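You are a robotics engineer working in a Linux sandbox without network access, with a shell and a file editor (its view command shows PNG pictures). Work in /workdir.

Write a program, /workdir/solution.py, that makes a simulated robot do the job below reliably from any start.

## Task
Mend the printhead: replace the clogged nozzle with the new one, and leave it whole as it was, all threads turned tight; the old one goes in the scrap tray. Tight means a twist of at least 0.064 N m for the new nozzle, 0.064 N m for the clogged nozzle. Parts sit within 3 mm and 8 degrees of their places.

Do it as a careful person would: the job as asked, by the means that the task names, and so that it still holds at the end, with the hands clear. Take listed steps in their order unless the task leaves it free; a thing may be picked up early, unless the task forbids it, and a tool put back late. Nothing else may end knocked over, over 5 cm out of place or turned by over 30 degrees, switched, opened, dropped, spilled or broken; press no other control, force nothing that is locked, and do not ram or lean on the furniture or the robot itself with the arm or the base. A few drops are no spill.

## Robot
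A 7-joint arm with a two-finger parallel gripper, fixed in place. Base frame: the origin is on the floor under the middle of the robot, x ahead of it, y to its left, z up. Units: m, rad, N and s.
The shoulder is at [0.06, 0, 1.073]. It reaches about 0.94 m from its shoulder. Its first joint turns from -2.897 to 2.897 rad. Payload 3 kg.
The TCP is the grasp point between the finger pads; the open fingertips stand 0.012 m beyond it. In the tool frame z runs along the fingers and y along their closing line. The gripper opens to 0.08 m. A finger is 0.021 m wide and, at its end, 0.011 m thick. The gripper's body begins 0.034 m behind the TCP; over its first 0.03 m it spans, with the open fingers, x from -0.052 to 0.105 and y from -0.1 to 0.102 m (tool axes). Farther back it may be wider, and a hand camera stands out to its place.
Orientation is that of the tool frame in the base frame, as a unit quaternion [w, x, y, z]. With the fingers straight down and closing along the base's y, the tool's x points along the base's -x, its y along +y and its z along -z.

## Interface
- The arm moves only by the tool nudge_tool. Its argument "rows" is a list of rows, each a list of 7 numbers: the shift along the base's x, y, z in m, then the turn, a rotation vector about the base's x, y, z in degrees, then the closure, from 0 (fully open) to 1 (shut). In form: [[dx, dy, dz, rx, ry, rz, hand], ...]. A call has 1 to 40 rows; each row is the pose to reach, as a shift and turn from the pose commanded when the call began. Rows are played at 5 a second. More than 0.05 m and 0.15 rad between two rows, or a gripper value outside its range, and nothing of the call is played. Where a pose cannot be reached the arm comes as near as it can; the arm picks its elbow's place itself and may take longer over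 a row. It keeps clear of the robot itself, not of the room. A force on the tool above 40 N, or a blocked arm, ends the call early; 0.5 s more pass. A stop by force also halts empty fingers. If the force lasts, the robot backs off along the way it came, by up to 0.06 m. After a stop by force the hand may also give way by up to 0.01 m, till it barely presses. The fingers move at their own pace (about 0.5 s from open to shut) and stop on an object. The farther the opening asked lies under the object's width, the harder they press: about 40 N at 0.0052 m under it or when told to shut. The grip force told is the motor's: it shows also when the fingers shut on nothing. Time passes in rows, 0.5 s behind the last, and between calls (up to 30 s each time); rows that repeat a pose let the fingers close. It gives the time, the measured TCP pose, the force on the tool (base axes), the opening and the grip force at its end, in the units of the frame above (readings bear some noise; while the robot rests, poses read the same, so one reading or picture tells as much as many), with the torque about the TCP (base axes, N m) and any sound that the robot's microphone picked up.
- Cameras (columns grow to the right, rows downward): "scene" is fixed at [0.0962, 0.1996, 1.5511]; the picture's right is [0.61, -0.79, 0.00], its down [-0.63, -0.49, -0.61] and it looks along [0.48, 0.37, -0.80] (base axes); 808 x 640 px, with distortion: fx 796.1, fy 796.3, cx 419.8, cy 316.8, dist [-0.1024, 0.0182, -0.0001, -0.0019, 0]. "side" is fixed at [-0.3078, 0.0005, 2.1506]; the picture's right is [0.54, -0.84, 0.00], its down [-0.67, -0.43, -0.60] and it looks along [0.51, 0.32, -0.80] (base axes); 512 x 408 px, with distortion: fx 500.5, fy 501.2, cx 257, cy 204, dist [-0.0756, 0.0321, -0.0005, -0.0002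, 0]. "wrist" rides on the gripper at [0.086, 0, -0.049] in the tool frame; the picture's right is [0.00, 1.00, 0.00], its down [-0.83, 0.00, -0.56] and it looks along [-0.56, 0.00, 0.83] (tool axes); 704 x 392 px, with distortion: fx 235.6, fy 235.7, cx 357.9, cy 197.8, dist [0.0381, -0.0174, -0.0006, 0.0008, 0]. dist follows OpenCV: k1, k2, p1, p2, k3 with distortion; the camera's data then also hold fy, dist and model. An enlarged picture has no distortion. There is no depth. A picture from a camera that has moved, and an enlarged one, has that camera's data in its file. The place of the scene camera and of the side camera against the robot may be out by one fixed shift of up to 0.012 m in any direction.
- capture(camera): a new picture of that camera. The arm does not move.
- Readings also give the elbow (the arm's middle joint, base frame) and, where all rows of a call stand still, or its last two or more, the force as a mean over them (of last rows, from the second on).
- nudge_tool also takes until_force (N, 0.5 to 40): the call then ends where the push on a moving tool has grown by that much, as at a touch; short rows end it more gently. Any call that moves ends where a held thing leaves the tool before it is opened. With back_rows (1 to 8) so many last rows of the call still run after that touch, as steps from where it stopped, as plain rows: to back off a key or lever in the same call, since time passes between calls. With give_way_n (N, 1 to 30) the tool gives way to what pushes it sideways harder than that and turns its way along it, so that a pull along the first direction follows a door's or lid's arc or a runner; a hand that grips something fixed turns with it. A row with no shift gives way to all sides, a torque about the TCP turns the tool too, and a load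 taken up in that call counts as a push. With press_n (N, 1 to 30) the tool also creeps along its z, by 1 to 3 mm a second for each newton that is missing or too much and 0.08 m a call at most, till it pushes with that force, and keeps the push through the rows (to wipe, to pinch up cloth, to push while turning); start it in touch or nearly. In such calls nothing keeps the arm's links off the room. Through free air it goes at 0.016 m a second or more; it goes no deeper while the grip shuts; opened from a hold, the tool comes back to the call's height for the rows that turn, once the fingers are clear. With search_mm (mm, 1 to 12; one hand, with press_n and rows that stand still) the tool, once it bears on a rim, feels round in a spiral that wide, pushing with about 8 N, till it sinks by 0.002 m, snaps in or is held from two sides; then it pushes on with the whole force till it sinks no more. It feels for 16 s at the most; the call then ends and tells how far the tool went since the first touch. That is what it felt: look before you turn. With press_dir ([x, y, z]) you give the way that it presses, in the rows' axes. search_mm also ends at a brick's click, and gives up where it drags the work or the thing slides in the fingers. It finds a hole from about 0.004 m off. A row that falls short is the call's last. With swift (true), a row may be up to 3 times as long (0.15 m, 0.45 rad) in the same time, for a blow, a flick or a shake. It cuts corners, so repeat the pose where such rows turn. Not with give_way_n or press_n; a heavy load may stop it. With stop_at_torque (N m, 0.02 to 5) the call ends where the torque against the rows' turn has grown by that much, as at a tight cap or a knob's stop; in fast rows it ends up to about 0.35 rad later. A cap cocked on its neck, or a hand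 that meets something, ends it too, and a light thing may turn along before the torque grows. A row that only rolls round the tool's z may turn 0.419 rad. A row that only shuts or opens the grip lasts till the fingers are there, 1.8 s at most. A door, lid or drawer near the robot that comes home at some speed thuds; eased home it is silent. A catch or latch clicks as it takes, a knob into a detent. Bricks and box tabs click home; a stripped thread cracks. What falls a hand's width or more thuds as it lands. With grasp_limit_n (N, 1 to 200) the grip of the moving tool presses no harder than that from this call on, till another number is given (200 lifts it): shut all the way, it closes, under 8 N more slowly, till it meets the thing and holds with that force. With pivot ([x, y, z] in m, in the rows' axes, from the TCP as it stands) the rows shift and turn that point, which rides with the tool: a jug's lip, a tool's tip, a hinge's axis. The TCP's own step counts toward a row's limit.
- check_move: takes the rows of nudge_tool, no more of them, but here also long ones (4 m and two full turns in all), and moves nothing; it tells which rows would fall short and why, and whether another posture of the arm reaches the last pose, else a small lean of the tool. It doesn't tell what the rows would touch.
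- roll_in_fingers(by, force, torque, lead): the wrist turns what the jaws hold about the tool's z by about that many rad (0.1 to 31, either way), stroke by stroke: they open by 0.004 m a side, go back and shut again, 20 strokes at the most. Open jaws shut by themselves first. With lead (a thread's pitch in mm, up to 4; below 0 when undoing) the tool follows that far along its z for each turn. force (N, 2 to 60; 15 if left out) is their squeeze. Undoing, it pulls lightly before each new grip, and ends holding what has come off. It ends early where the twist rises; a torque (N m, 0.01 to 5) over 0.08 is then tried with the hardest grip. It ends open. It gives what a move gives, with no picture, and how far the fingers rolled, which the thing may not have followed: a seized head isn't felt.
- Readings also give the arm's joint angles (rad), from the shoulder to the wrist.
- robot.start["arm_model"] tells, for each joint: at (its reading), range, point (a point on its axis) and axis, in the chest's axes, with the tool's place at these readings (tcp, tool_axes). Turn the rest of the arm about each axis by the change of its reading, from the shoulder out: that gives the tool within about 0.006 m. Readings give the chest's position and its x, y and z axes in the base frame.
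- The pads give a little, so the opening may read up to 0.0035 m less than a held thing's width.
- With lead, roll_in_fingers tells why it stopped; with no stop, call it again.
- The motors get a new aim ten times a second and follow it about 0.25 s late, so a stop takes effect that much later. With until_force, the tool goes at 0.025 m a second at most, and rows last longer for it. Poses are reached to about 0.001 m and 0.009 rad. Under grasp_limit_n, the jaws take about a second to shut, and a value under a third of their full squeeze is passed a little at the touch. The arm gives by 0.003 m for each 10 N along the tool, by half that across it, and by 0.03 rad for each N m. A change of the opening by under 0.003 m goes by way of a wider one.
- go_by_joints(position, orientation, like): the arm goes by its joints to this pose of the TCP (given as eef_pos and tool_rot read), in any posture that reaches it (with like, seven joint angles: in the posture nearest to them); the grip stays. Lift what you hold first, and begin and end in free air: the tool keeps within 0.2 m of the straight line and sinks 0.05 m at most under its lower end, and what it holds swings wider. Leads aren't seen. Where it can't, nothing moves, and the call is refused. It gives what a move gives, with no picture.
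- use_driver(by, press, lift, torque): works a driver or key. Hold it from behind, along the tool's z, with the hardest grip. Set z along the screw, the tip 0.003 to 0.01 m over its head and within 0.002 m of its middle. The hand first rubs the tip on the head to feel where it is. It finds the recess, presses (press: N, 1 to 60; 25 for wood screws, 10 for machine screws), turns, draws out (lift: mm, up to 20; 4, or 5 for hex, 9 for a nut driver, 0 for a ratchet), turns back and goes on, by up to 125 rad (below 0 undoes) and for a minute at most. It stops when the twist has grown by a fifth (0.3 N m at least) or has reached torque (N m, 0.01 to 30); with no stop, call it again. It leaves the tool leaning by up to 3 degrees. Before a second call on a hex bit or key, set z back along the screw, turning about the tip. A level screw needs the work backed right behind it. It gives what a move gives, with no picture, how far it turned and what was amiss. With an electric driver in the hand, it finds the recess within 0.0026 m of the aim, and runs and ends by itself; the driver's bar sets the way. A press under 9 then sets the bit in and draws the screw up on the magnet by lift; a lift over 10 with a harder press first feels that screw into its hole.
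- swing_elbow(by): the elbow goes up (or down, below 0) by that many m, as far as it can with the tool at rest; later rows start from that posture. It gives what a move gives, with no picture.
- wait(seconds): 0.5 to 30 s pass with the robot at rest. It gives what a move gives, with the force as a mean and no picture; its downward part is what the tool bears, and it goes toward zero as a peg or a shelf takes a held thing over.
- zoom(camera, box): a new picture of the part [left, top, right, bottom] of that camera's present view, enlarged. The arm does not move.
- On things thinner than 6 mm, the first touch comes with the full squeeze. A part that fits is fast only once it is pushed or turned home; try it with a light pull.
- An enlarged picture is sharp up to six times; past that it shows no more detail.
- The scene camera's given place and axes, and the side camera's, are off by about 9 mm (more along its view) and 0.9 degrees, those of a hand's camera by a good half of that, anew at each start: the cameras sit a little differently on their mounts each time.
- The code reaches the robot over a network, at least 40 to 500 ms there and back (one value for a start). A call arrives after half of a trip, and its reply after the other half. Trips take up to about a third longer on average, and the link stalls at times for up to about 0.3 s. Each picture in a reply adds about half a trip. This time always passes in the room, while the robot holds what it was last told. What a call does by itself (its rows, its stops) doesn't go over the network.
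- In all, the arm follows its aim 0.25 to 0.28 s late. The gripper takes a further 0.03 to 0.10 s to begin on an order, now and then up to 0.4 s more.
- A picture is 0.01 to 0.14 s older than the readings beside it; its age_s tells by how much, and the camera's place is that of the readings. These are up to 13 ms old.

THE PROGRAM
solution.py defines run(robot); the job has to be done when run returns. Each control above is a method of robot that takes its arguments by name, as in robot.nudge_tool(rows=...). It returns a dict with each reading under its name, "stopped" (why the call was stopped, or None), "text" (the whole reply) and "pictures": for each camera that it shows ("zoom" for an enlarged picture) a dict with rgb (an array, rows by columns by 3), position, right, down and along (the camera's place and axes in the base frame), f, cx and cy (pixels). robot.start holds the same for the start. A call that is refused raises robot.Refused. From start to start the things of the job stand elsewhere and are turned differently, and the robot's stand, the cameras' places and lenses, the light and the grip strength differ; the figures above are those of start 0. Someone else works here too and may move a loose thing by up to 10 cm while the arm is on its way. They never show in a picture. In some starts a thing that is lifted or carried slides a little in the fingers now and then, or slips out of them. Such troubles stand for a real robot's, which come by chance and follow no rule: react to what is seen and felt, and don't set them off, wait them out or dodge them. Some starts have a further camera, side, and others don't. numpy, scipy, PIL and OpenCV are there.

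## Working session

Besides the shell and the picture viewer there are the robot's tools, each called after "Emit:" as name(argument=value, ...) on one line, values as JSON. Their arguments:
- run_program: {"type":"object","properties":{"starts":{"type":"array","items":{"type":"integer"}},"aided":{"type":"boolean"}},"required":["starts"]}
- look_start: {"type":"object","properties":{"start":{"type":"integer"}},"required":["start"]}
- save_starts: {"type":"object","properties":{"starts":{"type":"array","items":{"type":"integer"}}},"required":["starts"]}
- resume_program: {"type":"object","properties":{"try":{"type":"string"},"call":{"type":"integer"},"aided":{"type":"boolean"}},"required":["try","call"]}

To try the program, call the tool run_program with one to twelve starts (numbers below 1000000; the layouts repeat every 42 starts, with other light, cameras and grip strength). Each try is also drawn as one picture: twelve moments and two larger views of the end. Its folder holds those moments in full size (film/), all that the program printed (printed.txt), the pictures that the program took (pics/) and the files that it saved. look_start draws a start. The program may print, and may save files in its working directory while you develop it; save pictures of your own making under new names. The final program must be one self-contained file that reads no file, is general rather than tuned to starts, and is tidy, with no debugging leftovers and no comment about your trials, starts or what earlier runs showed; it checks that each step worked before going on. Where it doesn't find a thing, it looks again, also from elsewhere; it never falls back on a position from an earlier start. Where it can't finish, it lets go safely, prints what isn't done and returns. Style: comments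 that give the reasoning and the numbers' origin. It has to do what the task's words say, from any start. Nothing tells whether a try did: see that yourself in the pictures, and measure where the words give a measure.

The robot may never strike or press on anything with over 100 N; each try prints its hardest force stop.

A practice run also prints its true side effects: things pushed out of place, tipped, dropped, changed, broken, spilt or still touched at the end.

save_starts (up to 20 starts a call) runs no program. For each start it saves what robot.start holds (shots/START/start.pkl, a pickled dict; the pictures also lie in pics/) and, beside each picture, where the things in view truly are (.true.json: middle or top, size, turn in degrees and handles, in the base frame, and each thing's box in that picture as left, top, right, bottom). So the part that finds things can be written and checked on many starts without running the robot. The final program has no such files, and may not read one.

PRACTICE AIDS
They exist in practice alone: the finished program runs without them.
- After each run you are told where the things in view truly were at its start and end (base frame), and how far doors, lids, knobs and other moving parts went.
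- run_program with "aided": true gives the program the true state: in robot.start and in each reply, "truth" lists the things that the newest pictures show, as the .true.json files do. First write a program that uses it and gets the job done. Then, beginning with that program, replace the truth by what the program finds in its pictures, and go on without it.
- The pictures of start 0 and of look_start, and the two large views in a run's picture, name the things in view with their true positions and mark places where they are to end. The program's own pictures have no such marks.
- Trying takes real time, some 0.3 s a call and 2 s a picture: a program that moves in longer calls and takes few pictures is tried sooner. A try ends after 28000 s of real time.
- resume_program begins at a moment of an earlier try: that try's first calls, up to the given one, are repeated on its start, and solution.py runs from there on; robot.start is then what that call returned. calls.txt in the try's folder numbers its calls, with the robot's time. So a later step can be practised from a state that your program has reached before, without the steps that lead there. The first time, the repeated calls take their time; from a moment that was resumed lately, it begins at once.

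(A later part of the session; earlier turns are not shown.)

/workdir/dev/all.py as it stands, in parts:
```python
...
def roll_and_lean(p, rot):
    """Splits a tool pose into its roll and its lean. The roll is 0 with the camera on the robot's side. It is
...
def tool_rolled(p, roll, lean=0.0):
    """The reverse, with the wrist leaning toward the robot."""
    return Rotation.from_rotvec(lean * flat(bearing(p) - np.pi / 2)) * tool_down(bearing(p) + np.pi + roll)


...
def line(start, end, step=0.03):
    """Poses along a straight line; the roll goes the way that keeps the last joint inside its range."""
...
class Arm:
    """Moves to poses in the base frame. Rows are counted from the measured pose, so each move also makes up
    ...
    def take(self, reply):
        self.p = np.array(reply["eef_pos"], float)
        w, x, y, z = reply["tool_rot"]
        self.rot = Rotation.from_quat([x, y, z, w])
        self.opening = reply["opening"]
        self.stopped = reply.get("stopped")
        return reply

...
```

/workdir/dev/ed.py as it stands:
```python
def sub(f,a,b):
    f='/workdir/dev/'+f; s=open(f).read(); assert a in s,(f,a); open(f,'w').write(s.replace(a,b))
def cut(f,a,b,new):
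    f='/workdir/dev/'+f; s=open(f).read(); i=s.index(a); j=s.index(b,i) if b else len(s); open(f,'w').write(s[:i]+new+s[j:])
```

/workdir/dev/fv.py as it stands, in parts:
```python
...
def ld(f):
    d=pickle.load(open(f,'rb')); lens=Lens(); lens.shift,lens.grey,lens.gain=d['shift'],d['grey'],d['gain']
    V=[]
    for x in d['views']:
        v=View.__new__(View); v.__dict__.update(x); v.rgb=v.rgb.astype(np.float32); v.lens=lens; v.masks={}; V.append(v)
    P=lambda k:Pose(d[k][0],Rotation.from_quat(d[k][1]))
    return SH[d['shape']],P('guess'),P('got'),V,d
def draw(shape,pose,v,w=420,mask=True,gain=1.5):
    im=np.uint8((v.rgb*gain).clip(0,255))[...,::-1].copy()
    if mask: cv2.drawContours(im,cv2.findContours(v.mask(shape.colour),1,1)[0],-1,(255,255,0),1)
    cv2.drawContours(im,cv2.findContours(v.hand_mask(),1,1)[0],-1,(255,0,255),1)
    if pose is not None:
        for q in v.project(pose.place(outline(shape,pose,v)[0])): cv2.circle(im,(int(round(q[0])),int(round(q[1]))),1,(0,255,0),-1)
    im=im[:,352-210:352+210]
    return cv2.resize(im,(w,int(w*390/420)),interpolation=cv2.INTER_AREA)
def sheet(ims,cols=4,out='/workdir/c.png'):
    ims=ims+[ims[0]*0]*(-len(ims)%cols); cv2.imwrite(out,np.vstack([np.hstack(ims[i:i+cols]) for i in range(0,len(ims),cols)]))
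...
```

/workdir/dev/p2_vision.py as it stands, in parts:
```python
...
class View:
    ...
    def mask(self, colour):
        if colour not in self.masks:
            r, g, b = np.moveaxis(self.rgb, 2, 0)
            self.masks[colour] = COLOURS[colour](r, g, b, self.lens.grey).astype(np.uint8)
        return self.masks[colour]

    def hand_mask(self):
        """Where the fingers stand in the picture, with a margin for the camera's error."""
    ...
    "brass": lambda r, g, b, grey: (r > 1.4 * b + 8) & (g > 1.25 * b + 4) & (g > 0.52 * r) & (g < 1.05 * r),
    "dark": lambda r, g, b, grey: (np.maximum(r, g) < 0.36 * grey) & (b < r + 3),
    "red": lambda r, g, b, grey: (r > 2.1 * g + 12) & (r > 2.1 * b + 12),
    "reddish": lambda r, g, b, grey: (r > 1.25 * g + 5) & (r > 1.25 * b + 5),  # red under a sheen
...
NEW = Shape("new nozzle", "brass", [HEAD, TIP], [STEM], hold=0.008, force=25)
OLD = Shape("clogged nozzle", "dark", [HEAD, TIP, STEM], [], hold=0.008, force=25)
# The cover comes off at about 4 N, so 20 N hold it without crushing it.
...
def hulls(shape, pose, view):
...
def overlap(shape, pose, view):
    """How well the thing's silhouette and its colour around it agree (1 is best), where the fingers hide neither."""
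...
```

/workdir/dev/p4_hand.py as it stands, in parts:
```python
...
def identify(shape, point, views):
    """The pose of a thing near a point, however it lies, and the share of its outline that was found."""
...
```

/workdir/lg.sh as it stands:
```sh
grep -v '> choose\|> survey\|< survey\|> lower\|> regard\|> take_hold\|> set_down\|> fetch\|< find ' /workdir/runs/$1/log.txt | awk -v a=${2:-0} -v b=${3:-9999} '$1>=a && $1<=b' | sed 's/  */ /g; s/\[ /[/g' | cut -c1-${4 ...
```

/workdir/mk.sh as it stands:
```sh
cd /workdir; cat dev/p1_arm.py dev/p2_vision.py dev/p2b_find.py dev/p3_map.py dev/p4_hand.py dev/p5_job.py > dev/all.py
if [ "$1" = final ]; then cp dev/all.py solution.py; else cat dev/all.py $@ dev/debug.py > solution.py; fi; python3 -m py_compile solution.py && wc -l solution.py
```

Emit:
run_program(starts=[14,15,16,25,19], aided=true)

```text
start 14: the program ran to its end; ended at 172 s after 61 calls; force stops 0; side effects: wh nozzle old is still touched; picture: runs/019_start14/film.png
truly, at the start (base frame, m): new nozzle middle [0.376, 0.612, 0.76], turned 34.0 degrees; heater cover middle [0.28, 0.506, 0.818], turned 0.0 degrees; scrap tray top [0.139, 0.597, 0.744], turned -13.0 degrees; ring finger tip middle [-0.086, 0.498, 0.852], turned to 0.0 degrees (shut 0.0, open 95.0); index finger tip middle [-0.159, 0.498, 0.85], turned to 0.0 degrees (shut 0.0, open 95.0); thumb tip middle [-0.125, 0.498, 0.82], turned to 0.0 degrees (shut 0.0, open 95.0); ring finger link middle [-0.082, 0.498, 0.814], turned to 0.0 degrees (shut 0.0, open 95.0); index finger link middle [-0.167, 0.498, 0.814], turned to 0.0 degrees (shut 0.0, open 95.0); long finger link middle [-0.033, 0.474, 0.795], turned to 85.0 degrees (shut 0.0, open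 95.0); printed ring finger middle [-0.079, 0.498, 0.78], turned 0.0 degrees; printed thumb middle [-0.125, 0.498, 0.78], turned 0.0 degrees; long finger tip middle [-0.031, 0.449, 0.777], turned to 85.0 degrees (shut 0.0, open 95.0); printed long finger middle [-0.033, 0.497, 0.78], turned 0.0 degrees; printed index finger middle [-0.171, 0.498, 0.78], turned 0.0 degrees; little finger link middle [-0.217, 0.48, 0.795], turned to 85.0 degrees (shut 0.0, open 95.0); little finger tip middle [-0.216, 0.461, 0.782], turned to 85.0 degrees (shut 0.0, open 95.0)
truly, at the end (base frame, m): new nozzle middle [0.376, 0.612, 0.76], turned 34.0 degrees; heater cover middle [0.156, 0.428, 0.76], turned 14.0 degrees; clogged nozzle middle [0.251, 0.511, 0.862], turned 69.0 degrees; scrap tray top [0.139, 0.597, 0.744], turned -13.0 degrees; nozzle block middle [0.254, 0.593, 0.753], turned 2.0 degrees; scrap tray middle [0.139, 0.597, 0.751], turned -13.0 degrees; leaflet middle [0.342, 0.767, 0.873], turned 0.0 degrees; long finger link middle [-0.033, 0.474, 0.795], turned to 85.0 degrees (shut 0.0, open 95.0); printed long finger middle [-0.033, 0.497, 0.78], turned 0.0 degrees; long finger tip middle [-0.031, 0.449, 0.777], turned to 85.0 degrees (shut 0.0, open 95.0); ring finger tip middle [-0.086, 0.498, 0.852], turned to 0.0 degrees (shut 0.0, open 95.0); ring finger link middle [-0.082, 0.498, 0.814], turned to 0.0 degrees (shut 0.0, open 95.0); printed ring finger middle [-0.079, 0.498, 0.78], turned 0.0 degrees; thumb tip middle [-0.125, 0.498, 0.82], turned to 0.0 degrees (shut 0.0, open 95.0); printed thumb middle [-0.125, 0.498, 0.78], turned 0.0 degrees; finger holder middle [-0.125, 0.506, 0.758], turned 0.0 degrees
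truly, parts that move: ring finger tip turns from 0 (shut) to 95 (open) degrees: 0 at the start, 0 to 0 on the way, 0 at the end; index finger tip turns from 0 (shut) to 95 (open) degrees: 0 at the start, 0 to 0 on the way, 0 at the end; thumb tip turns from 0 (shut) to 95 (open) degrees: 0 at the start, 0 to 0 on the way, 0 at the end; ring finger link turns from 0 (shut) to 95 (open) degrees: 0 at the start, 0 to 0 on the way, 0 at the end; index finger link turns from 0 (shut) to 95 (open) degrees: 0 at the start, 0 to 0 on the way, 0 at the end; long finger link turns from 0 (shut) to 95 (open) degrees: 85 at the start, 85 to 85 on the way, 85 at the end; long finger tip turns from 0 (shut) to 95 (open) degrees: 85 at the start, 85 to 85 on the way, 85 at the end; little finger link turns from 0 (shut) to 95 (open) degrees: 85 at the start, 85 to 85 on the way, 85 at the end
450, in _u
    _update(self, views); np.savez_compressed(f"map{_ST['n']:03d}.npz", points=np.float32(self.points), free=np.float32(self.free), middle=self.middle)
    ~~~~~~~^^^^^^^^^^^^^
  File "solution.py", line 660, in update
    points = without_strays(edge_points(views), self.table)
                            ~~~~~~~~~~~^^^^^^^
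  File "solution.py", line 572, in edge_points
    low, before, after = costs[best, each], costs[best - 1, each], costs[best + 1, each]
                                            ~~~~~^^^^^^^^^^^^^^^^
IndexError: index -2 is out of bounds for axis 0 with size 1

start 15: the program ran to its end; ended at 255 s after 125 calls; force stops 1, the hardest at 43 N; side effects: none; picture: runs/019_start15/film.png
truly, at the start (base frame, m): new nozzle middle [0.88, 0.037, 0.76], turned 147.0 degrees; heater cover middle [0.803, 0.124, 0.818], turned -45.0 degrees; scrap tray top [0.765, 0.249, 0.744], turned -68.0 degrees; nozzle block middle [0.65, 0.149, 0.753], turned -16.0 degrees
truly, at the end (base frame, m): new nozzle middle [0.88, 0.037, 0.76], turned 147.0 degrees; heater cover middle [0.803, 0.124, 0.818], turned 165.0 degrees; scrap tray top [0.765, 0.249, 0.744], turned -68.0 degrees; nozzle block middle [0.65, 0.149, 0.753], turned -16.0 degrees; long finger link middle [0.559, 0.323, 0.795], turned to 85.0 degrees (shut 0.0, open 95.0); long finger tip middle [0.543, 0.304, 0.777], turned to 85.0 degrees (shut 0.0, open 95.0); ring finger tip middle [0.539, 0.378, 0.852], turned to 0.0 degrees (shut 0.0, open 95.0); scrap tray middle [0.765, 0.249, 0.751], turned -68.0 degrees; printed long finger middle [0.576, 0.34, 0.78], turned -45.0 degrees; ring finger link middle [0.542, 0.374, 0.814], turned to 0.0 degrees (shut 0.0, open 95.0); printed ring finger middle [0.544, 0.373, 0.78], turned -45.0 degrees; thumb tip middle [0.511, 0.405, 0.82], turned to 0.0 degrees (shut 0.0, open 95.0); index finger tip middle [0.487, 0.429, 0.85], turned to 0.0 degrees (shut 0.0, open 95.0); printed thumb middle [0.511, 0.405, 0.78], turned -45.0 degrees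; index finger link middle [0.482, 0.435, 0.814], turned to 0.0 degrees (shut 0.0, open 95.0); finger holder middle [0.517, 0.411, 0.758], turned -45.0 degrees
truly, parts that move: long finger link turns from 0 (shut) to 95 (open) degrees: 85 at the start, 85 to 85 on the way, 85 at the end; long finger tip turns from 0 (shut) to 95 (open) degrees: 85 at the start, 85 to 85 on the way, 85 at the end; ring finger tip turns from 0 (shut) to 95 (open) degrees: 0 at the start, 0 to 0 on the way, 0 at the end; ring finger link turns from 0 (shut) to 95 (open) degrees: 0 at the start, 0 to 0 on the way, 0 at the end; thumb tip turns from 0 (shut) to 95 (open) degrees: 0 at the start, 0 to 0 on the way, 0 at the end; index finger tip turns from 0 (shut) to 95 (open) degrees: 0 at the start, 0 to 0 on the way, 0 at the end; index finger link turns from 0 (shut) to 95 (open) degrees: 0 at the start, 0 to 0 on the way, 0 at the end
Trying again: the cover is not in the fingers as it should be.
Trying again: the hand met something on its way to the clogged nozzle.
Trying again: the hand met something on its way to the clogged nozzle.
Trying again: the hand met something on its way to the clogged nozzle.
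Trying again: the hand met something on its way to the clogged nozzle.
Trying again: the hand met something on its way to the clogged nozzle.
Trying again: the hand met something on its way to the clogged nozzle.
Trying again: the hand met something on its way to the clogged nozzle.
Stopped, because it did not work in 8 attempts. Not done: unscrew the clogged nozzle; put the clogged nozzle in the scrap tray; set the new nozzle in; turn the new nozzle tight; put the cover back on.

start 16: the program ran to its end; ended at 487 s after 179 calls; force stops 0; side effects: none; picture: runs/019_start16/film.png
truly, at the start (base frame, m): new nozzle middle [0.518, 0.521, 0.768], turned 128.0 degrees; heater cover middle [0.48, 0.506, 0.818], turned 0.0 degrees; clogged nozzle middle [0.48, 0.506, 0.821], turned 0.0 degrees; scrap tray top [0.384, 0.586, 0.744], turned -6.0 degrees; ring finger tip middle [0.114, 0.498, 0.852], turned to 0.0 degrees (shut 0.0, open 95.0); index finger tip middle [0.041, 0.498, 0.85], turned to 0.0 degrees (shut 0.0, open 95.0); thumb tip middle [0.075, 0.498, 0.82], turned to 0.0 degrees (shut 0.0, open 95.0); ring finger link middle [0.119, 0.498, 0.814], turned to 0.0 degrees (shut 0.0, open 95.0); index finger link middle [0.033, 0.498, 0.814], turned to 0.0 degrees (shut 0.0, open 95.0); long finger link middle [0.167, 0.474, 0.795], turned to 85.0 degrees (shut 0.0, open 95.0); printed ring finger middle [0.121, 0.498, 0.78], turned 0.0 degrees; printed long finger middle [0.167, 0.497, 0.78], turned 0.0 degrees; printed thumb middle [0.075, 0.498, 0.78], turned 0.0 degrees; long finger tip middle [0.169, 0.449, 0.777], turned to 85.0 degrees (shut 0.0, open 95.0); printed index finger middle [0.029, 0.498, 0.78], turned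 0.0 degrees; little finger link middle [-0.017, 0.48, 0.795], turned to 85.0 degrees (shut 0.0, open 95.0)
truly, at the end (base frame, m): new nozzle middle [0.48, 0.506, 0.821], turned -23.0 degrees; heater cover middle [0.48, 0.506, 0.818], turned 0.0 degrees; clogged nozzle middle [0.395, 0.604, 0.752], turned 172.0 degrees; scrap tray top [0.385, 0.588, 0.744], turned -6.0 degrees; nozzle block middle [0.316, 0.443, 0.753], turned -6.0 degrees; long finger link middle [0.167, 0.474, 0.795], turned to 85.0 degrees (shut 0.0, open 95.0); ring finger tip middle [0.114, 0.498, 0.852], turned to 0.0 degrees (shut 0.0, open 95.0); long finger tip middle [0.169, 0.449, 0.777], turned to 85.0 degrees (shut 0.0, open 95.0); printed long finger middle [0.167, 0.497, 0.78], turned 0.0 degrees; scrap tray middle [0.385, 0.588, 0.751], turned -6.0 degrees; ring finger link middle [0.119, 0.498, 0.814], turned to 0.0 degrees (shut 0.0, open 95.0); printed ring finger middle [0.121, 0.498, 0.78], turned 0.0 degrees; thumb tip middle [0.075, 0.498, 0.82], turned to 0.0 degrees (shut 0.0, open 95.0); index finger tip middle [0.041, 0.498, 0.85], turned to 0.0 degrees (shut 0.0, open 95.0); printed thumb middle [0.075, 0.498, 0.78], turned 0.0 degrees; index finger link middle [0.033, 0.498, 0.814], turned to 0.0 degrees (shut 0.0, open 95.0)
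truly, parts that move: ring finger tip turns from 0 (shut) to 95 (open) degrees: 0 at the start, 0 to 0 on the way, 0 at the end; index finger tip turns from 0 (shut) to 95 (open) degrees: 0 at the start, 0 to 0 on the way, 0 at the end; thumb tip turns from 0 (shut) to 95 (open) degrees: 0 at the start, 0 to 0 on the way, 0 at the end; ring finger link turns from 0 (shut) to 95 (open) degrees: 0 at the start, 0 to 0 on the way, 0 at the end; index finger link turns from 0 (shut) to 95 (open) degrees: 0 at the start, 0 to 0 on the way, 0 at the end; long finger link turns from 0 (shut) to 95 (open) degrees: 85 at the start, 85 to 85 on the way, 85 at the end; long finger tip turns from 0 (shut) to 95 (open) degrees: 85 at the start, 85 to 85 on the way, 85 at the end; little finger link turns from 0 (shut) to 95 (open) degrees: 85 at the start, 85 to 85 on the way, 85 at the end
The printhead is mended.

start 25: the program ran to its end; ended at 479 s after 179 calls; force stops 0; side effects: none; picture: runs/019_start25/film.png
truly, at the start (base frame, m): new nozzle middle [0.58, 0.678, 0.76], turned 95.0 degrees; heater cover middle [0.43, 0.606, 0.818], turned 0.0 degrees; clogged nozzle middle [0.43, 0.606, 0.821], turned 0.0 degrees; scrap tray top [0.347, 0.69, 0.744], turned -129.0 degrees
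truly, at the end (base frame, m): new nozzle middle [0.43, 0.606, 0.821], turned 5.0 degrees; heater cover middle [0.43, 0.606, 0.818], turned 0.0 degrees; clogged nozzle middle [0.347, 0.695, 0.752], turned -130.0 degrees; scrap tray top [0.348, 0.69, 0.744], turned -129.0 degrees; long finger link middle [0.117, 0.574, 0.795], turned to 85.0 degrees (shut 0.0, open 95.0); long finger tip middle [0.119, 0.549, 0.777], turned to 85.0 degrees (shut 0.0, open 95.0); ring finger tip middle [0.064, 0.598, 0.852], turned to 0.0 degrees (shut 0.0, open 95.0); printed long finger middle [0.117, 0.597, 0.78], turned 0.0 degrees; nozzle block middle [0.214, 0.652, 0.753], turned -37.0 degrees; scrap tray middle [0.348, 0.69, 0.751], turned -129.0 degrees; ring finger link middle [0.069, 0.598, 0.814], turned to 0.0 degrees (shut 0.0, open 95.0); printed ring finger middle [0.071, 0.598, 0.78], turned 0.0 degrees; thumb tip middle [0.025, 0.598, 0.82], turned to 0.0 degrees (shut 0.0, open 95.0); index finger tip middle [-0.009, 0.598, 0.85], turned to 0.0 degrees (shut 0.0, open 95.0); printed thumb middle [0.025, 0.598, 0.78], turned 0.0 degrees
truly, parts that move: long finger link turns from 0 (shut) to 95 (open) degrees: 85 at the start, 85 to 85 on the way, 85 at the end; ring finger tip turns from 0 (shut) to 95 (open) degrees: 0 at the start, 0 to 0 on the way, 0 at the end; long finger tip turns from 0 (shut) to 95 (open) degrees: 85 at the start, 85 to 85 on the way, 85 at the end; ring finger link turns from 0 (shut) to 95 (open) degrees: 0 at the start, 0 to 0 on the way, 0 at the end; thumb tip turns from 0 (shut) to 95 (open) degrees: 0 at the start, 0 to 0 on the way, 0 at the end; index finger tip turns from 0 (shut) to 95 (open) degrees: 0 at the start, 0 to 0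 on the way, 0 at the end; index finger link turns from 0 (shut) to 95 (open) degrees: 0 at the start, 0 to 0 on the way, 0 at the end
The printhead is mended.

start 19: the program ran to its end; ended at 507 s after 180 calls; force stops 0; side effects: none; picture: runs/019_start19/film.png
truly, at the start (base frame, m): new nozzle middle [0.348, 0.5, 0.76], turned 66.0 degrees; heater cover middle [0.58, 0.456, 0.818], turned 0.0 degrees; scrap tray top [0.448, 0.563, 0.744], turned 5.0 degrees; index finger tip middle [0.141, 0.448, 0.85], turned to 0.0 degrees (shut 0.0, open 95.0); index finger link middle [0.133, 0.448, 0.814], turned to 0.0 degrees (shut 0.0, open 95.0); little finger link middle [0.083, 0.43, 0.795], turned to 85.0 degrees (shut 0.0, open 95.0); printed robot hand middle [-0.079, 0.486, 0.818], turned 0.0 degrees; printed little finger middle [0.083, 0.447, 0.78], turned 0.0 degrees; thumb tip middle [0.175, 0.448, 0.82], turned to 0.0 degrees (shut 0.0, open 95.0); ring finger tip middle [0.214, 0.448, 0.852], turned to 0.0 degrees (shut 0.0, open 95.0); printed index finger middle [0.129, 0.448, 0.78], turned 0.0 degrees; little finger tip middle [0.085, 0.411, 0.782], turned to 85.0 degrees (shut 0.0, open 95.0); printed thumb middle [0.175, 0.448, 0.78], turned 0.0 degrees; ring finger link middle [0.219, 0.448, 0.814], turned to 0.0 degrees (shut 0.0, open 95.0); finger holder middle [0.175, 0.456, 0.758], turned 0.0 degrees; leaflet middle [0.08, 0.775, 0.873], turned 0.0 degrees
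truly, at the end (base frame, m): new nozzle middle [0.58, 0.456, 0.821], turned 35.0 degrees; heater cover middle [0.58, 0.456, 0.818], turned 0.0 degrees; clogged nozzle middle [0.459, 0.56, 0.752], turned 50.0 degrees; scrap tray top [0.449, 0.563, 0.744], turned 5.0 degrees; nozzle block middle [0.435, 0.393, 0.753], turned 7.0 degrees; long finger link middle [0.267, 0.424, 0.795], turned to 85.0 degrees (shut 0.0, open 95.0); ring finger tip middle [0.214, 0.448, 0.852], turned to 0.0 degrees (shut 0.0, open 95.0); long finger tip middle [0.269, 0.399, 0.777], turned to 85.0 degrees (shut 0.0, open 95.0); printed long finger middle [0.267, 0.447, 0.78], turned 0.0 degrees; ring finger link middle [0.219, 0.448, 0.814], turned to 0.0 degrees (shut 0.0, open 95.0); printed ring finger middle [0.221, 0.448, 0.78], turned 0.0 degrees; scrap tray middle [0.449, 0.563, 0.751], turned 5.0 degrees; thumb tip middle [0.175, 0.448, 0.82], turned to 0.0 degrees (shut 0.0, open 95.0); index finger tip middle [0.141, 0.448, 0.85], turned to 0.0 degrees (shut 0.0, open 95.0); printed thumb middle [0.175, 0.448, 0.78], turned 0.0 degrees; index finger link middle [0.133, 0.448, 0.814], turned to 0.0 degrees (shut 0.0, open 95.0)
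truly, parts that move: index finger tip turns from 0 (shut) to 95 (open) degrees: 0 at the start, 0 to 0 on the way, 0 at the end; index finger link turns from 0 (shut) to 95 (open) degrees: 0 at the start, 0 to 0 on the way, 0 at the end; little finger link turns from 0 (shut) to 95 (open) degrees: 85 at the start, 85 to 85 on the way, 85 at the end; thumb tip turns from 0 (shut) to 95 (open) degrees: 0 at the start, 0 to 0 on the way, 0 at the end; ring finger tip turns from 0 (shut) to 95 (open) degrees: 0 at the start, 0 to 0 on the way, 0 at the end; little finger tip turns from 0 (shut) to 95 (open) degrees: 85 at the start, 85 to 85 on the way, 85 at the end; ring finger link turns from 0 (shut) to 95 (open) degrees: 0 at the start, 0 to 0 on the way, 0 at the end; long finger link turns from 0 (shut) to 95 (open) degrees: 85 at the start, 85 to 85 on the way, 85 at the end
The printhead is mended.
```

```bash
cd /workdir; sh lg.sh 019_start14 46 175 200 | head -30; echo; sh lg.sh 019_start15 19 75 210 | head -60
```

```text
 47 144 . roll_ {'by': -18.84955592153876, 'force': 25, 'lead': -1.0} -> [0.2798, 0.5063, 0.8366] F [-0.7, -0.2, -0.3] op 0.0246 -16.581 6 | 
 48 161 . roll_ {'by': -18.84955592153876, 'force': 25, 'lead': -1.0} -> [0.2798, 0.5066, 0.8424] F [0.3, 0.2, -0.4] op 0.0146 -3.142 2 | it has come off its thread and is still held
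 49 162 . nudge {'grasp_limit_n': 25} -> [0.2798, 0.5066, 0.8424] F [0.3, 0.2, 0.0] op 0.0146 | 
 49 162 grasp P([-0.1 -0. 8. ] ax[0.011 0.01 -1. ]) tilt 0.6 world P([279.9 506.6 834.4] ax[0. 0. 1.]) ([0.28, 0.506, 0.821], 'tilt', 0, 'yaw', 0.0)
 50 165 < unscrew True
 50 165 > scrap_old
 50 165 > find_tray
 52 167 ~ clogged nozzle [0.28, 0.506, 0.821] -> [0.251, 0.511, 0.862] tilt 1
 61 172 ! find_tray IndexError('index -2 is out of bounds for axis 0 with size 1')
 61 172 ! scrap_old IndexError('index -2 is out of bounds for axis 0 with size 1')
 61 172 Traceback (most recent call last):

 21 47 fit cover 6 P([803.2 124.5 818.3] ax[0. 0. 1.]) 0.86
 21 47 < find_printhead True
 21 47 > take_cover_off
 21 47 > reach_over cover 0.0000
 22 47 < choose ([803.2 124.5 825.3], z[0. 0. -1.]x[-0.99 -0.17 0. ])
 28 64 . nudge {'until_force': 3.5} -> [0.8034, 0.125, 0.8252] F [-0.9, 0.3, 0.4] op 0.052 | 
 28 64 < lower -0.0001
 31 68 . nudge {'grasp_limit_n': 20} -> [0.8029, 0.1244, 0.8254] F [-0.9, -0.2, -0.3] op 0.032 | 
 31 68 grasp P([-0.3 0. 7.1] ax[-0.004 0.002 -1. ]) tilt -0.2 world P([803.2 124.5 818.3] ax[0. 0. 1.]) ([0.803, 0.124, 0.818], 'tilt', 0, 'yaw', -45.0)
 32 73 ~ heater cover [0.803, 0.124, 0.818] -> [0.803, 0.124, 0.849] tilt 1
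 32 73 . nudge {} -> [0.8028, 0.1238, 0.8753] F [0.5, 0.1, 0.1] op 0.0318 pop | 
 32 73 > park
 33 73 < choose ([806. -16.3 767. ], z[0. -0. -1.]x[-0.77 0.64 -0. ])
 34 76 ~ heater cover [0.803, 0.124, 0.849] -> [0.798, 0.116, 0.839] tilt 29
 34 76 . nudge {} -> [0.8044, 0.0586, 0.883] F [-0.2, -1.4, 0.3] op 0.0 | stopped in row 7: the held thing left the tool; the commande
 34 76 ! park Setback('the cover is not in the fingers as it should be')
 34 76 ! take_cover_off Setback('the cover is not in the fingers as it should be')
 36 80 . nudge {'until_force': 15} -> [0.8035, 0.0595, 0.9232] F [0.0, 0.4, -0.1] op 0.0338 | 
 36 80 > take_cover_off
 36 80 > on_printhead cover
 41 88 fit cover 2 P([801.7 121.6 840.6] ax[-0.051 -0.043 0.998]) 0.19
 41 88 < take_cover_off True
 41 88 > unscrew
 41 88 > reach_over clogged nozzle
 42 88 < choose ([803.2 124.5 834.3], z[0. 0. -1.]x[-0.99 -0.17 0. ])
 44 96 ~ heater cover [0.798, 0.116, 0.839] -> [0.801, 0.116, 0.837] tilt 25
 48 100 ~ heater cover [0.802, 0.116, 0.835] -> [0.803, 0.119, 0.834] tilt 19
 48 100 . nudge {'until_force': 3.5} -> [0.8066, 0.1239, 0.8632] F [-1.3, -0.5, 0.8] op 0.0339 | stopped in row 2: the force on the tool passed its limit at 
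 48 100 < lower 0.0289
 48 100 ! reach_over Setback('the hand met something on its way to the clogged nozzle')
 48 100 ! unscrew Setback('the hand met something on its way to the clogged nozzle')
 50 104 . nudge {'until_force': 15} -> [0.807, 0.1245, 0.9042] F [-1.1, -0.1, -0.2] op 0.0461 | 
 50 104 > unscrew
 50 104 > reach_over clogged nozzle
 51 104 < choose ([803.2 124.5 834.3], z[0. 0. -1.]x[-0.99 -0.17 0. ])
 57 112 . nudge {'until_force': 3.5} -> [0.8047, 0.125, 0.861] F [0.3, -0.2, 2.8] op 0.0337 | stopped in row 2: the force on the tool changed by as much a
 57 112 < lower 0.0267
 57 112 ! reach_over Setback('the hand met something on its way to the clogged nozzle')
 57 112 ! unscrew Setback('the hand met something on its way to the clogged nozzle')
 59 116 . nudge {'until_force': 15} -> [0.8049, 0.1253, 0.8993] F [0.6, -0.1, -0.4] op 0.0457 | 
 59 116 > unscrew
 59 116 > reach_over clogged nozzle
 60 116 < choose ([803.2 124.5 834.3], z[0. 0. -1.]x[-0.99 -0.17 0. ])
 66 125 . nudge {'until_force': 3.5} -> [0.8037, 0.126, 0.8606] F [-1.9, 0.2, 5.0] op 0.0337 | stopped in row 2: the force on the tool changed by as much a
 66 125 < lower 0.0263
 66 125 ! reach_over Setback('the hand met something on its way to the clogged nozzle')
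 66 125 ! unscrew Setback('the hand met something on its way to the clogged nozzle')
 68 130 . nudge {'until_force': 15} -> [0.8022, 0.1252, 0.8988] F [-0.1, 0.4, -1.0] op 0.0455 | 
 68 130 > unscrew
 68 130 > reach_over clogged nozzle
 69 130 < choose ([803.2 124.5 834.3], z[0. 0. -1.]x[-0.99 -0.17 0. ])
 75 138 . nudge {'until_force': 3.5} -> [0.8024, 0.1247, 0.8588] F [-1.2, 0.1, 2.9] op 0.0338 | stopped in row 2: the force on the tool changed by as much a
 75 138 < lower 0.0245
 75 138 ! reach_over Setback('the hand met something on its way to the clogged nozzle')
 75 138 ! unscrew Setback('the hand met something on its way to the clogged nozzle')
```

```bash
cd /workdir; sed -n 48,62p runs/019_start14/calls.txt; ls runs/019_start14/pics | tail -12; cat runs/019_start14/pics/$(ls runs/019_start14/pics | grep json | tail -1)| tr -d ' \n' | cut -c1-500
```

```text
48 161.1 s roll_in_fingers
49 162.3 s nudge_tool
50 164.6 s nudge_tool
51 166.7 s nudge_tool
52 166.8 s capture
53 167.9 s nudge_tool
54 168.7 s nudge_tool
55 168.8 s capture
56 169.7 s nudge_tool
57 169.8 s capture
58 170.9 s nudge_tool
59 171.0 s capture
60 171.9 s nudge_tool
61 172.0 s capture
041_zoom.json
041_zoom.png
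064_wrist.json
064_wrist.png
067_wrist.json
067_wrist.png
070_wrist.json
070_wrist.png
072_wrist.json
072_wrist.png
074_wrist.json
074_wrist.png
{"position":[0.1813,0.5604,0.9251],"right":[0.5815,0.8135,0.0103],"down":[0.6705,-0.4864,0.5602],"along":[0.4607,-0.3189,-0.8283],"f":235.6,"cx":357.9,"cy":197.8,"fy":235.7,"dist":[0.0381,-0.0174,-0.0006,0.0008,0],"model":"radial","age_s":0.119}
```

View /workdir/runs/019_start14/film.png

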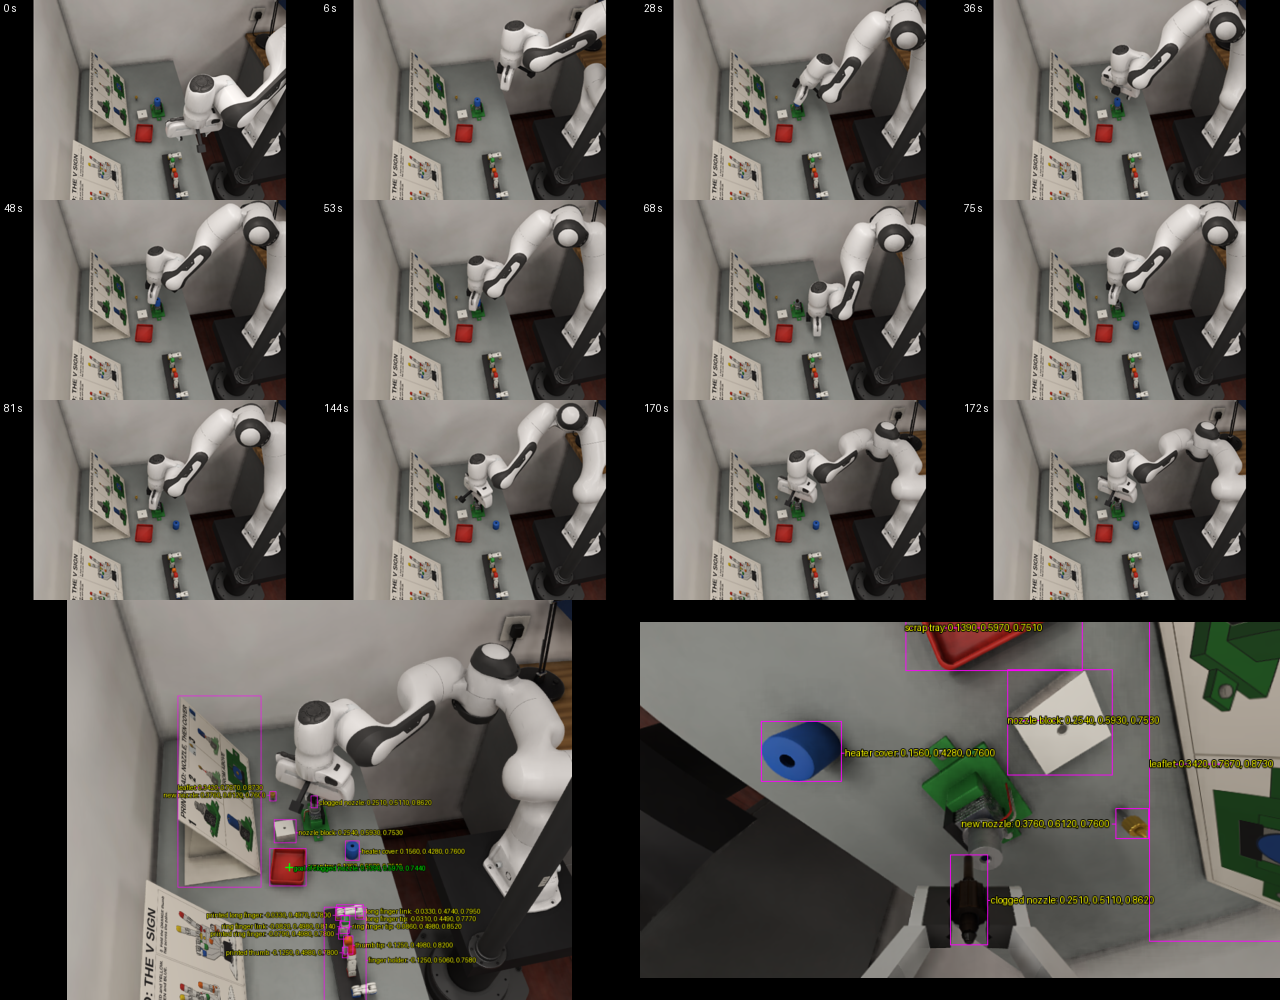

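```bash
cd /workdir; cat > /tmp/exp.py <<'E'

def run(robot):
    np.set_printoptions(suppress=True, precision=3)
    arm = Arm(robot); arm.closure = 1.0
    s = robot.start; print([k for k in s], s['joint angles'], s['elbow'], roll_and_lean(*arm.pose)[0])
    p = np.array([0.13, 0.53, 0.9])
    rows = arm.rows(line(arm.pose, (p, tool_rolled(p, 0))), arm.pose)
    print(robot.check_move(rows=rows)['text'][:700])
    r = arm.take(robot.nudge_tool(rows=rows)); print({k: v for k, v in r.items() if k not in ('pictures', 'truth')})
    r = arm.take(robot.swing_elbow(by=0.3)); print(r['text'][:600])
    rows = arm.rows(line(arm.pose, (p, tool_rolled(p, 0))), arm.pose)
    r = arm.take(robot.nudge_tool(rows=rows)); print(r['text'][:600])
E
cat dev/all.py /tmp/exp.py > solution.py
```

```text
(no output)
```

Emit:
resume_program(try="019_start14", call=50)

```text
start 14: the program ran to its end; ended at 168 s after 4 calls; force stops 0; side effects: wh nozzle old is still touched; picture: runs/020_start14/film.png
truly, at the start (base frame, m): new nozzle middle [0.376, 0.612, 0.76], turned 34.0 degrees; heater cover middle [0.28, 0.506, 0.818], turned 0.0 degrees; scrap tray top [0.139, 0.597, 0.744], turned -13.0 degrees; ring finger tip middle [-0.086, 0.498, 0.852], turned to 0.0 degrees (shut 0.0, open 95.0); index finger tip middle [-0.159, 0.498, 0.85], turned to 0.0 degrees (shut 0.0, open 95.0); thumb tip middle [-0.125, 0.498, 0.82], turned to 0.0 degrees (shut 0.0, open 95.0); ring finger link middle [-0.082, 0.498, 0.814], turned to 0.0 degrees (shut 0.0, open 95.0); index finger link middle [-0.167, 0.498, 0.814], turned to 0.0 degrees (shut 0.0, open 95.0); long finger link middle [-0.033, 0.474, 0.795], turned to 85.0 degrees (shut 0.0, open 95.0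); printed ring finger middle [-0.079, 0.498, 0.78], turned 0.0 degrees; printed thumb middle [-0.125, 0.498, 0.78], turned 0.0 degrees; long finger tip middle [-0.031, 0.449, 0.777], turned to 85.0 degrees (shut 0.0, open 95.0); printed long finger middle [-0.033, 0.497, 0.78], turned 0.0 degrees; printed index finger middle [-0.171, 0.498, 0.78], turned 0.0 degrees; little finger link middle [-0.217, 0.48, 0.795], turned to 85.0 degrees (shut 0.0, open 95.0); little finger tip middle [-0.216, 0.461, 0.782], turned to 85.0 degrees (shut 0.0, open 95.0)
truly, at the end (base frame, m): new nozzle middle [0.376, 0.612, 0.76], turned 34.0 degrees; heater cover middle [0.157, 0.427, 0.76], turned 14.0 degrees; clogged nozzle middle [0.248, 0.511, 0.862], turned 70.0 degrees; scrap tray top [0.139, 0.597, 0.744], turned -13.0 degrees; nozzle block middle [0.254, 0.593, 0.753], turned 2.0 degrees; scrap tray middle [0.139, 0.597, 0.751], turned -13.0 degrees; leaflet middle [0.342, 0.767, 0.873], turned 0.0 degrees; long finger link middle [-0.033, 0.474, 0.795], turned to 85.0 degrees (shut 0.0, open 95.0); printed long finger middle [-0.033, 0.497, 0.78], turned 0.0 degrees; long finger tip middle [-0.031, 0.449, 0.777], turned to 85.0 degrees (shut 0.0, open 95.0); ring finger tip middle [-0.086, 0.498, 0.852], turned to 0.0 degrees (shut 0.0, open 95.0); ring finger link middle [-0.082, 0.498, 0.814], turned to 0.0 degrees (shut 0.0, open 95.0); printed ring finger middle [-0.079, 0.498, 0.78], turned 0.0 degrees; thumb tip middle [-0.125, 0.498, 0.82], turned to 0.0 degrees (shut 0.0, open 95.0); printed thumb middle [-0.125, 0.498, 0.78], turned 0.0 degrees; finger holder middle [-0.125, 0.506, 0.758], turned 0.0 degrees
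truly, parts that move: ring finger tip turns from 0 (shut) to 95 (open) degrees: 0 at the start, 0 to 0 on the way, 0 at the end; index finger tip turns from 0 (shut) to 95 (open) degrees: 0 at the start, 0 to 0 on the way, 0 at the end; thumb tip turns from 0 (shut) to 95 (open) degrees: 0 at the start, 0 to 0 on the way, 0 at the end; ring finger link turns from 0 (shut) to 95 (open) degrees: 0 at the start, 0 to 0 on the way, 0 at the end; index finger link turns from 0 (shut) to 95 (open) degrees: 0 at the start, 0 to 0 on the way, 0 at the end; long finger link turns from 0 (shut) to 95 (open) degrees: 85 at the start, 85 to 85 on the way, 85 at the end; long finger tip turns from 0 (shut) to 95 (open) degrees: 85 at the start, 85 to 85 on the way, 85 at the end; little finger link turns from 0 (shut) to 95 (open) degrees: 85 at the start, 85 to 85 on the way, 85 at the end
4, 1.2907] -2.2730607950595454
would fall short: row 5, 6, 7, 8, 9, 10, 11, 12, 13, 14, 15, 16, 17, 18, 19, 20 (row 5: joint 2, 7 at its end (1 is at the shoulder); short by 0.005 m and 0.14 rad; another posture of the arm reaches the last pose)
{'stopped': None, 'text': "clock: 166.0\neef_pos: [0.2481, 0.5105, 0.8749]\ntool_rot: [0.001, 0.303, 0.953, 0.004]\ncontact_force: [0.4, -0.6, -0.8]\nmoment: [0.0, -0.02, -0.01]\nopening: 0.0145\ngrip_force: 20.6\njoint angles: [-0.096, 1.714, 1.648, 2.135, -1.66, 1.709, -3.641]\nelbow: [0.3808, 0.0535, 1.0324]\nout of reach, approached as far as the arm can: row 5 (row 5: joint 2, 7 at its end (1 is at the shoulder); short by 0.006 m and 0.14 rad)\njoints allow a turn about the tool's z of: [5.585, 0.0]\nchest position: [0.0001, -0.0, 1.0731]\nchest axes: [[1.0, -0.0001, 0.0], [0.0001, 1.0, 0.0], [0.0, 0.0, 1.0]]", 'clock': 166.0, 'eef_pos': [0.2481, 0.5105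, 0.8749], 'tool_rot': [0.001, 0.303, 0.953, 0.004], 'contact_force': [0.4, -0.6, -0.8], 'moment': [0.0, -0.02, -0.01], 'opening': 0.0145, 'grip_force': 20.6, 'joint angles': [-0.096, 1.714, 1.648, 2.135, -1.66, 1.709, -3.641], 'elbow': [0.3808, 0.0535, 1.0324], 'out of reach, approached as far as the arm can': 'row 5 (row 5: joint 2, 7 at its end (1 is at the shoulder); short by 0.006 m and 0.14 rad)', "joints allow a turn about the tool's z of": [5.585, 0.0], 'chest position': [0.0001, -0.0, 1.0731], 'chest axes': [[1.0, -0.0001, 0.0], [0.0001, 1.0, 0.0], [0.0, 0.0, 1.0]]}
clock: 167.3
eef_pos: [0.2482, 0.5107, 0.8752]
tool_rot: [0.0, 0.303, 0.953, 0.005]
contact_force: [0.7, -0.6, -1.5]
moment: [0.02, -0.01, 0.0]
opening: 0.0145
grip_force: 20.3
joint angles: [-0.103, 1.436, 1.536, 2.135, -1.48, 1.463, -3.643]
elbow: [0.3793, 0.0496, 1.1126]
out of reach, approached as far as the arm can: row 1
chest position: [0.0001, -0.0, 1.0731]
chest axes: [[1.0, 0.0, 0.0], [0.0, 1.0, 0.0], [0.0, 0.0, 1.0]]
clock: 168.1
eef_pos: [0.2469, 0.5108, 0.8754]
tool_rot: [0.001, 0.299, 0.954, 0.005]
contact_force: [-0.4, 0.2, 0.4]
moment: [0.0, -0.02, -0.03]
opening: 0.0145
grip_force: 20.8
joint angles: [-0.101, 1.573, 1.592, 2.136, -1.571, 1.585, -3.643]
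elbow: [0.3828, 0.0515, 1.0736]
out of reach, approached as far as the arm can: row 1 (row 1: joint 7 at its end (1 is at the shoulder); short by 0.007 m and 0.122 rad)
joints allow a turn about the tool's z of: [5.585, 0.0]
chest position: [0.0001, -0.0, 1.0731]
chest axes: [[1.0, 0.0, 0.0], [0.0, 1.0, 0.0], [0.0, 0.0, 1.0]]
```

```bash
cd /workdir; grep -h '< on_printhead' runs/01[789]*/log.txt | sed 's/  */ /g; s/\[ /[/g' | awk '{print $7}' | sort | uniq -c | tr '\n' ' '; echo; grep -h 'fit cover 6' runs/01[789]*/log.txt | sed 's/  */ /g; s/\[ /[/g' | cut -d' ' -f7-9,13 | tr '\n' ';'; echo;  grep -h 'fit clogged nozzle 3' runs/01[789]*/log.txt | sed 's/  */ /g; s/\[ /[/g' | awk '{printf "%s ", $NF; if (NR%3==0) printf "| "}'
cat > dev/t_dark.py <<'E'
exec(open('/workdir/dev/fv.py').read().split("if __name__")[0])
import glob
for f in sorted(glob.glob('runs/01[789]*/fit*.pkl')):
    s,g,p,V,d=ld(f)
    if s is OLD and len(V)==3 or s is NEW and len(V)==2:
        px=[]
        for v in V:
            m=np.zeros(v.size[::-1],np.uint8)
            if s is OLD:
                for _,q in hulls(s,p,v): cv2.fillConvexPoly(m,np.int32(q),1)
                m=cv2.erode(m,np.ones((7,7),np.uint8))
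            else: m=cv2.erode(v.mask('dark')&(1-v.hand_mask()),np.ones((7,7),np.uint8))
            px.append(v.rgb[m>0])
        px=np.vstack(px)
        if len(px): print(f[5:-4],s.name[:3],len(px),round(d['grey']),np.percentile(px[:,0],[10,50,90]).round(),np.percentile(px[:,0]-px[:,2],[10,50,90]).round(1),np.percentile((px[:,0]+3)/(px[:,2]+3),[10,50,90]).round(2),np.percentile((px[:,0]+3)/(px[:,1]+3),[10,50,90]).round(2))
E
python3 dev/t_dark.py
```

```text
      1 817.5]       1 817.7]       2 818.       1 818.1]       1 818.2]       1 818.4]       2 818.6]       1 818.7]       1 829.       1 829.2]       5 829.3]       2 829.4]       3 829.5]       2 829.7]       1 829.8]       1 829.9]       1 830.1]       1 830.2]       2 830.3] 
P([480.2 555.7 818.8] 0.88;P([530.2 455.8 817.6] 0.89;P([530.2 455.7 818.5] 0.9;P([803.2 53.8 818.1] 0.88;P([630.1 555.6 817.6] 0.87;P([580.2 605.6 818.7] 0.86;P([480. 556. 818.1] 0.86;P([480.3 555.7 818.2] 0.88;P([280. 505.8 818.3] 0.9;P([803.2 124.5 818.3] 0.86;P([480.3 505.7 818. 1.]);P([580.1 455.7 817.7] 0.83;P([430.3 605.7 818.4] 0.85;
0.47 0.32 0.2 | 0.64 0.49 0.17 | 0.63 0.44 0.36 | 0.64 0.36 0.22 | 0.69 0.69 0.25 | 0.61 0.38 0.19 | 0.5 0.46 0.28 | 0.6 0.16 0.44 | 0.61 0.45 0.25 | 0.6 0.61 0.3 | 0.61 0.61 0.21 | 017_start0/fit076 clo 20948 131 [18. 29. 38.] [11. 15. 18.] [1.54 1.9  3.33] [1.29 1.48 2.62]
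017_start0/fit120 new 13103 131 [12. 23. 27.] [-1.  0.  2.] [0.97 1.   1.08] [0.93 1.02 1.06]
017_start0/fit125 new 12946 131 [13. 23. 28.] [-1.  0.  2.] [0.97 1.   1.08] [0.93 1.03 1.07]
017_start1/fit100 clo 21171 117 [16. 27. 40.] [11. 14. 17.] [1.5  1.82 3.  ] [1.29 1.44 2.4 ]
017_start1/fit155 new 13174 117 [15. 24. 30.] [-1.  0.  2.] [0.96 1.   1.11] [0.95 1.03 1.06]
017_start1/fit160 new 13048 117 [14. 22. 30.] [-1.  0.  2.] [0.96 1.   1.1 ] [0.95 1.03 1.06]
017_start1/fit166 new 12381 117 [15. 25. 29.] [-1.  0.  2.] [0.96 1.   1.1 ] [0.97 1.03 1.06]
017_start1/fit172 new 12890 117 [15. 23. 32.] [-1.  0.  2.] [0.96 1.   1.1 ] [0.95 1.03 1.06]
017_start1/fit178 new 12756 117 [15. 23. 32.] [-1.  0.  2.] [0.96 1.   1.09] [0.95 1.03 1.06]
017_start1/fit184 new 13107 117 [14. 24. 28.] [-1.  0.  2.] [0.96 1.   1.11] [0.95 1.03 1.05]
017_start1/fit190 new 12534 117 [15. 24. 30.] [-1.  0.  3.] [0.96 1.   1.11] [0.97 1.03 1.06]
017_start1/fit196 new 12428 117 [15. 25. 28.] [-1.  0.  2.] [0.96 1.   1.11] [1.   1.03 1.06]
017_start1/fit202 new 12812 117 [14. 24. 28.] [-1.  0.  2.] [0.96 1.   1.11] [0.96 1.03 1.05]
018_start1/fit076 clo 20316 117 [20. 31. 42.] [12. 15. 19.] [1.5  1.78 3.83] [1.28 1.43 2.89]
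018_start1/fit123 new 11410 117 [10. 21. 25.] [-1.  0.  1.] [0.95 1.   1.04] [0.86 1.   1.05]
018_start10/fit078 clo 20927 121 [16. 25. 34.] [ 9. 13. 15.] [1.52 1.87 3.  ] [1.3  1.48 2.33]
018_start10/fit125 new 11134 121 [14. 24. 28.] [-1.  0.  1.] [0.96 1.   1.05] [0.91 1.03 1.08]
018_start2/fit078 clo 21085 136 [22. 34. 47.] [12. 16. 21.] [1.5  1.76 3.56] [1.29 1.42 2.73]
018_start2/fit125 new 10365 136 [15. 26. 30.] [-1.  0.  1.] [0.97 1.   1.04] [0.89 1.03 1.07]
018_start3/fit075 clo 24548 136 [21. 32. 45.] [12. 16. 19.] [1.47 1.79 2.88] [1.28 1.45 2.3 ]
018_start3/fit122 new 11395 136 [14. 26. 33.] [-1.  0.  1.] [0.96 1.   1.04] [0.9  1.03 1.07]
018_start5/fit096 clo 20972 115 [17. 30. 43.] [10. 16. 19.] [1.48 1.94 3.67] [1.28 1.52 3.  ]
018_start5/fit178 new 11426 115 [14. 26. 30.] [0. 1. 3.] [1.   1.03 1.17] [0.92 1.04 1.13]
018_start6/fit076 clo 20611 113 [18. 28. 42.] [10. 14. 17.] [1.46 1.78 3.1 ] [1.26 1.42 2.4 ]
018_start6/fit123 new 11611 113 [10. 21. 24.] [-1.  0.  1.] [0.95 1.   1.04] [0.88 1.   1.05]
019_start16/fit076 clo 21607 129 [18. 30. 44.] [11. 15. 18.] [1.45 1.81 3.2 ] [1.27 1.47 2.56]
019_start16/fit123 new 12043 129 [14. 26. 30.] [-1.  0.  1.] [0.96 1.   1.04] [0.89 1.03 1.07]
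019_start19/fit078 clo 20509 111 [16. 30. 43.] [10. 15. 19.] [1.5  1.81 3.  ] [1.29 1.45 2.43]
019_start19/fit125 new 9610 111 [15. 26. 29.] [-1.  0.  1.] [0.96 1.   1.04] [0.9  1.03 1.07]
019_start25/fit078 clo 20516 142 [19. 35. 48.] [12. 17. 21.] [1.46 1.8  3.2 ] [1.27 1.43 2.56]
019_start25/fit122 new 15845 142 [14. 26. 35.] [-1.  0. 11.] [0.96 1.   1.59] [0.93 1.03 1.48]
```

```bash
cd /workdir; python3 - <<'E'
exec(open('dev/ed.py').read())
sub('p2_vision.py','''    "dark": lambda r, g, b, grey: (np.maximum(r, g) < 0.36 * grey) & (b < r + 3),
''','''    "brown": lambda r, g, b, grey: (r < 0.5 * grey) & (r > 1.25 * b + 3) & (r > 1.1 * g) & (r < 1.9 * g + 4),
''')
sub('p2_vision.py','"clogged nozzle", "dark"','"clogged nozzle", "brown"')
E
sh mk.sh; cat > dev/t_dark.py <<'E'
exec(open('/workdir/dev/fv.py').read().split("if __name__")[0])
import glob
ims=[]
for f in sorted(glob.glob('runs/01[89]*/fit*.pkl')):
    s,g,p,V,d=ld(f)
    if s is OLD and len(V)==3:
        q,sh=identify(s,g.p,V); print(f[5:-4],q.p,q.axis,round(sh,2),[round(overlap(s,q,v),2) for v in V],d['truth'][0]); ims.append(draw(s,q,V[len(ims)%3],300,gain=2.5))
    if s is OLD and len(V)==1 and len(ims)%4==3:
        ims.append(draw(s,p,V[0],300,gain=2.5))
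sheet(ims[:12],4)
E
python3 dev/t_dark.py
```

```text
1479 solution.py
018_start1/fit076 [0.3559 0.5678 0.7532] [-0.2855  0.9584  0.0075] 0.37 [np.float64(0.59), np.float64(0.66), np.float64(0.54)] [0.359, 0.558, 0.752]
018_start10/fit078 [0.8597 0.1486 0.7526] [-0.9886 -0.1473  0.0318] 0.55 [np.float64(0.68), np.float64(0.73), np.float64(0.77)] [0.865, 0.149, 0.752]
018_start2/fit078 [0.5376 0.6309 0.7523] [-0.1056  0.9942  0.0205] 0.29 [np.float64(0.53), np.float64(0.56), np.float64(0.55)] [0.537, 0.636, 0.752]
018_start3/fit075 [0.4636 0.6757 0.7536] [-0.5418 -0.8397  0.0362] 0.61 [np.float64(0.67), np.float64(0.78), np.float64(0.79)] [0.467, 0.681, 0.752]
018_start5/fit096 [0.5972 0.4851 0.7529] [ 0.9362 -0.3513  0.0116] 0.52 [np.float64(0.52), np.float64(0.7), np.float64(0.65)] [0.592, 0.487, 0.752]
018_start6/fit076 [0.3297 0.6672 0.7531] [ 0.0226 -0.9993  0.0297] 0.6 [np.float64(0.67), np.float64(0.76), np.float64(0.78)] [0.33, 0.673, 0.752]
019_start16/fit076 [0.3961 0.6092 0.7532] [0.1441 0.9894 0.0199] 0.53 [np.float64(0.63), np.float64(0.72), np.float64(0.71)] [0.395, 0.604, 0.752]
019_start19/fit078 [0.4639 0.5559 0.753 ] [ 0.7623 -0.6462  0.036 ] 0.58 [np.float64(0.71), np.float64(0.75), np.float64(0.73)] [0.459, 0.56, 0.752]
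019_start25/fit078 [0.3429 0.699  0.7531] [-0.7696  0.6381  0.0239] 0.58 [np.float64(0.64), np.float64(0.74), np.float64(0.77)] [0.347, 0.695, 0.752]
```

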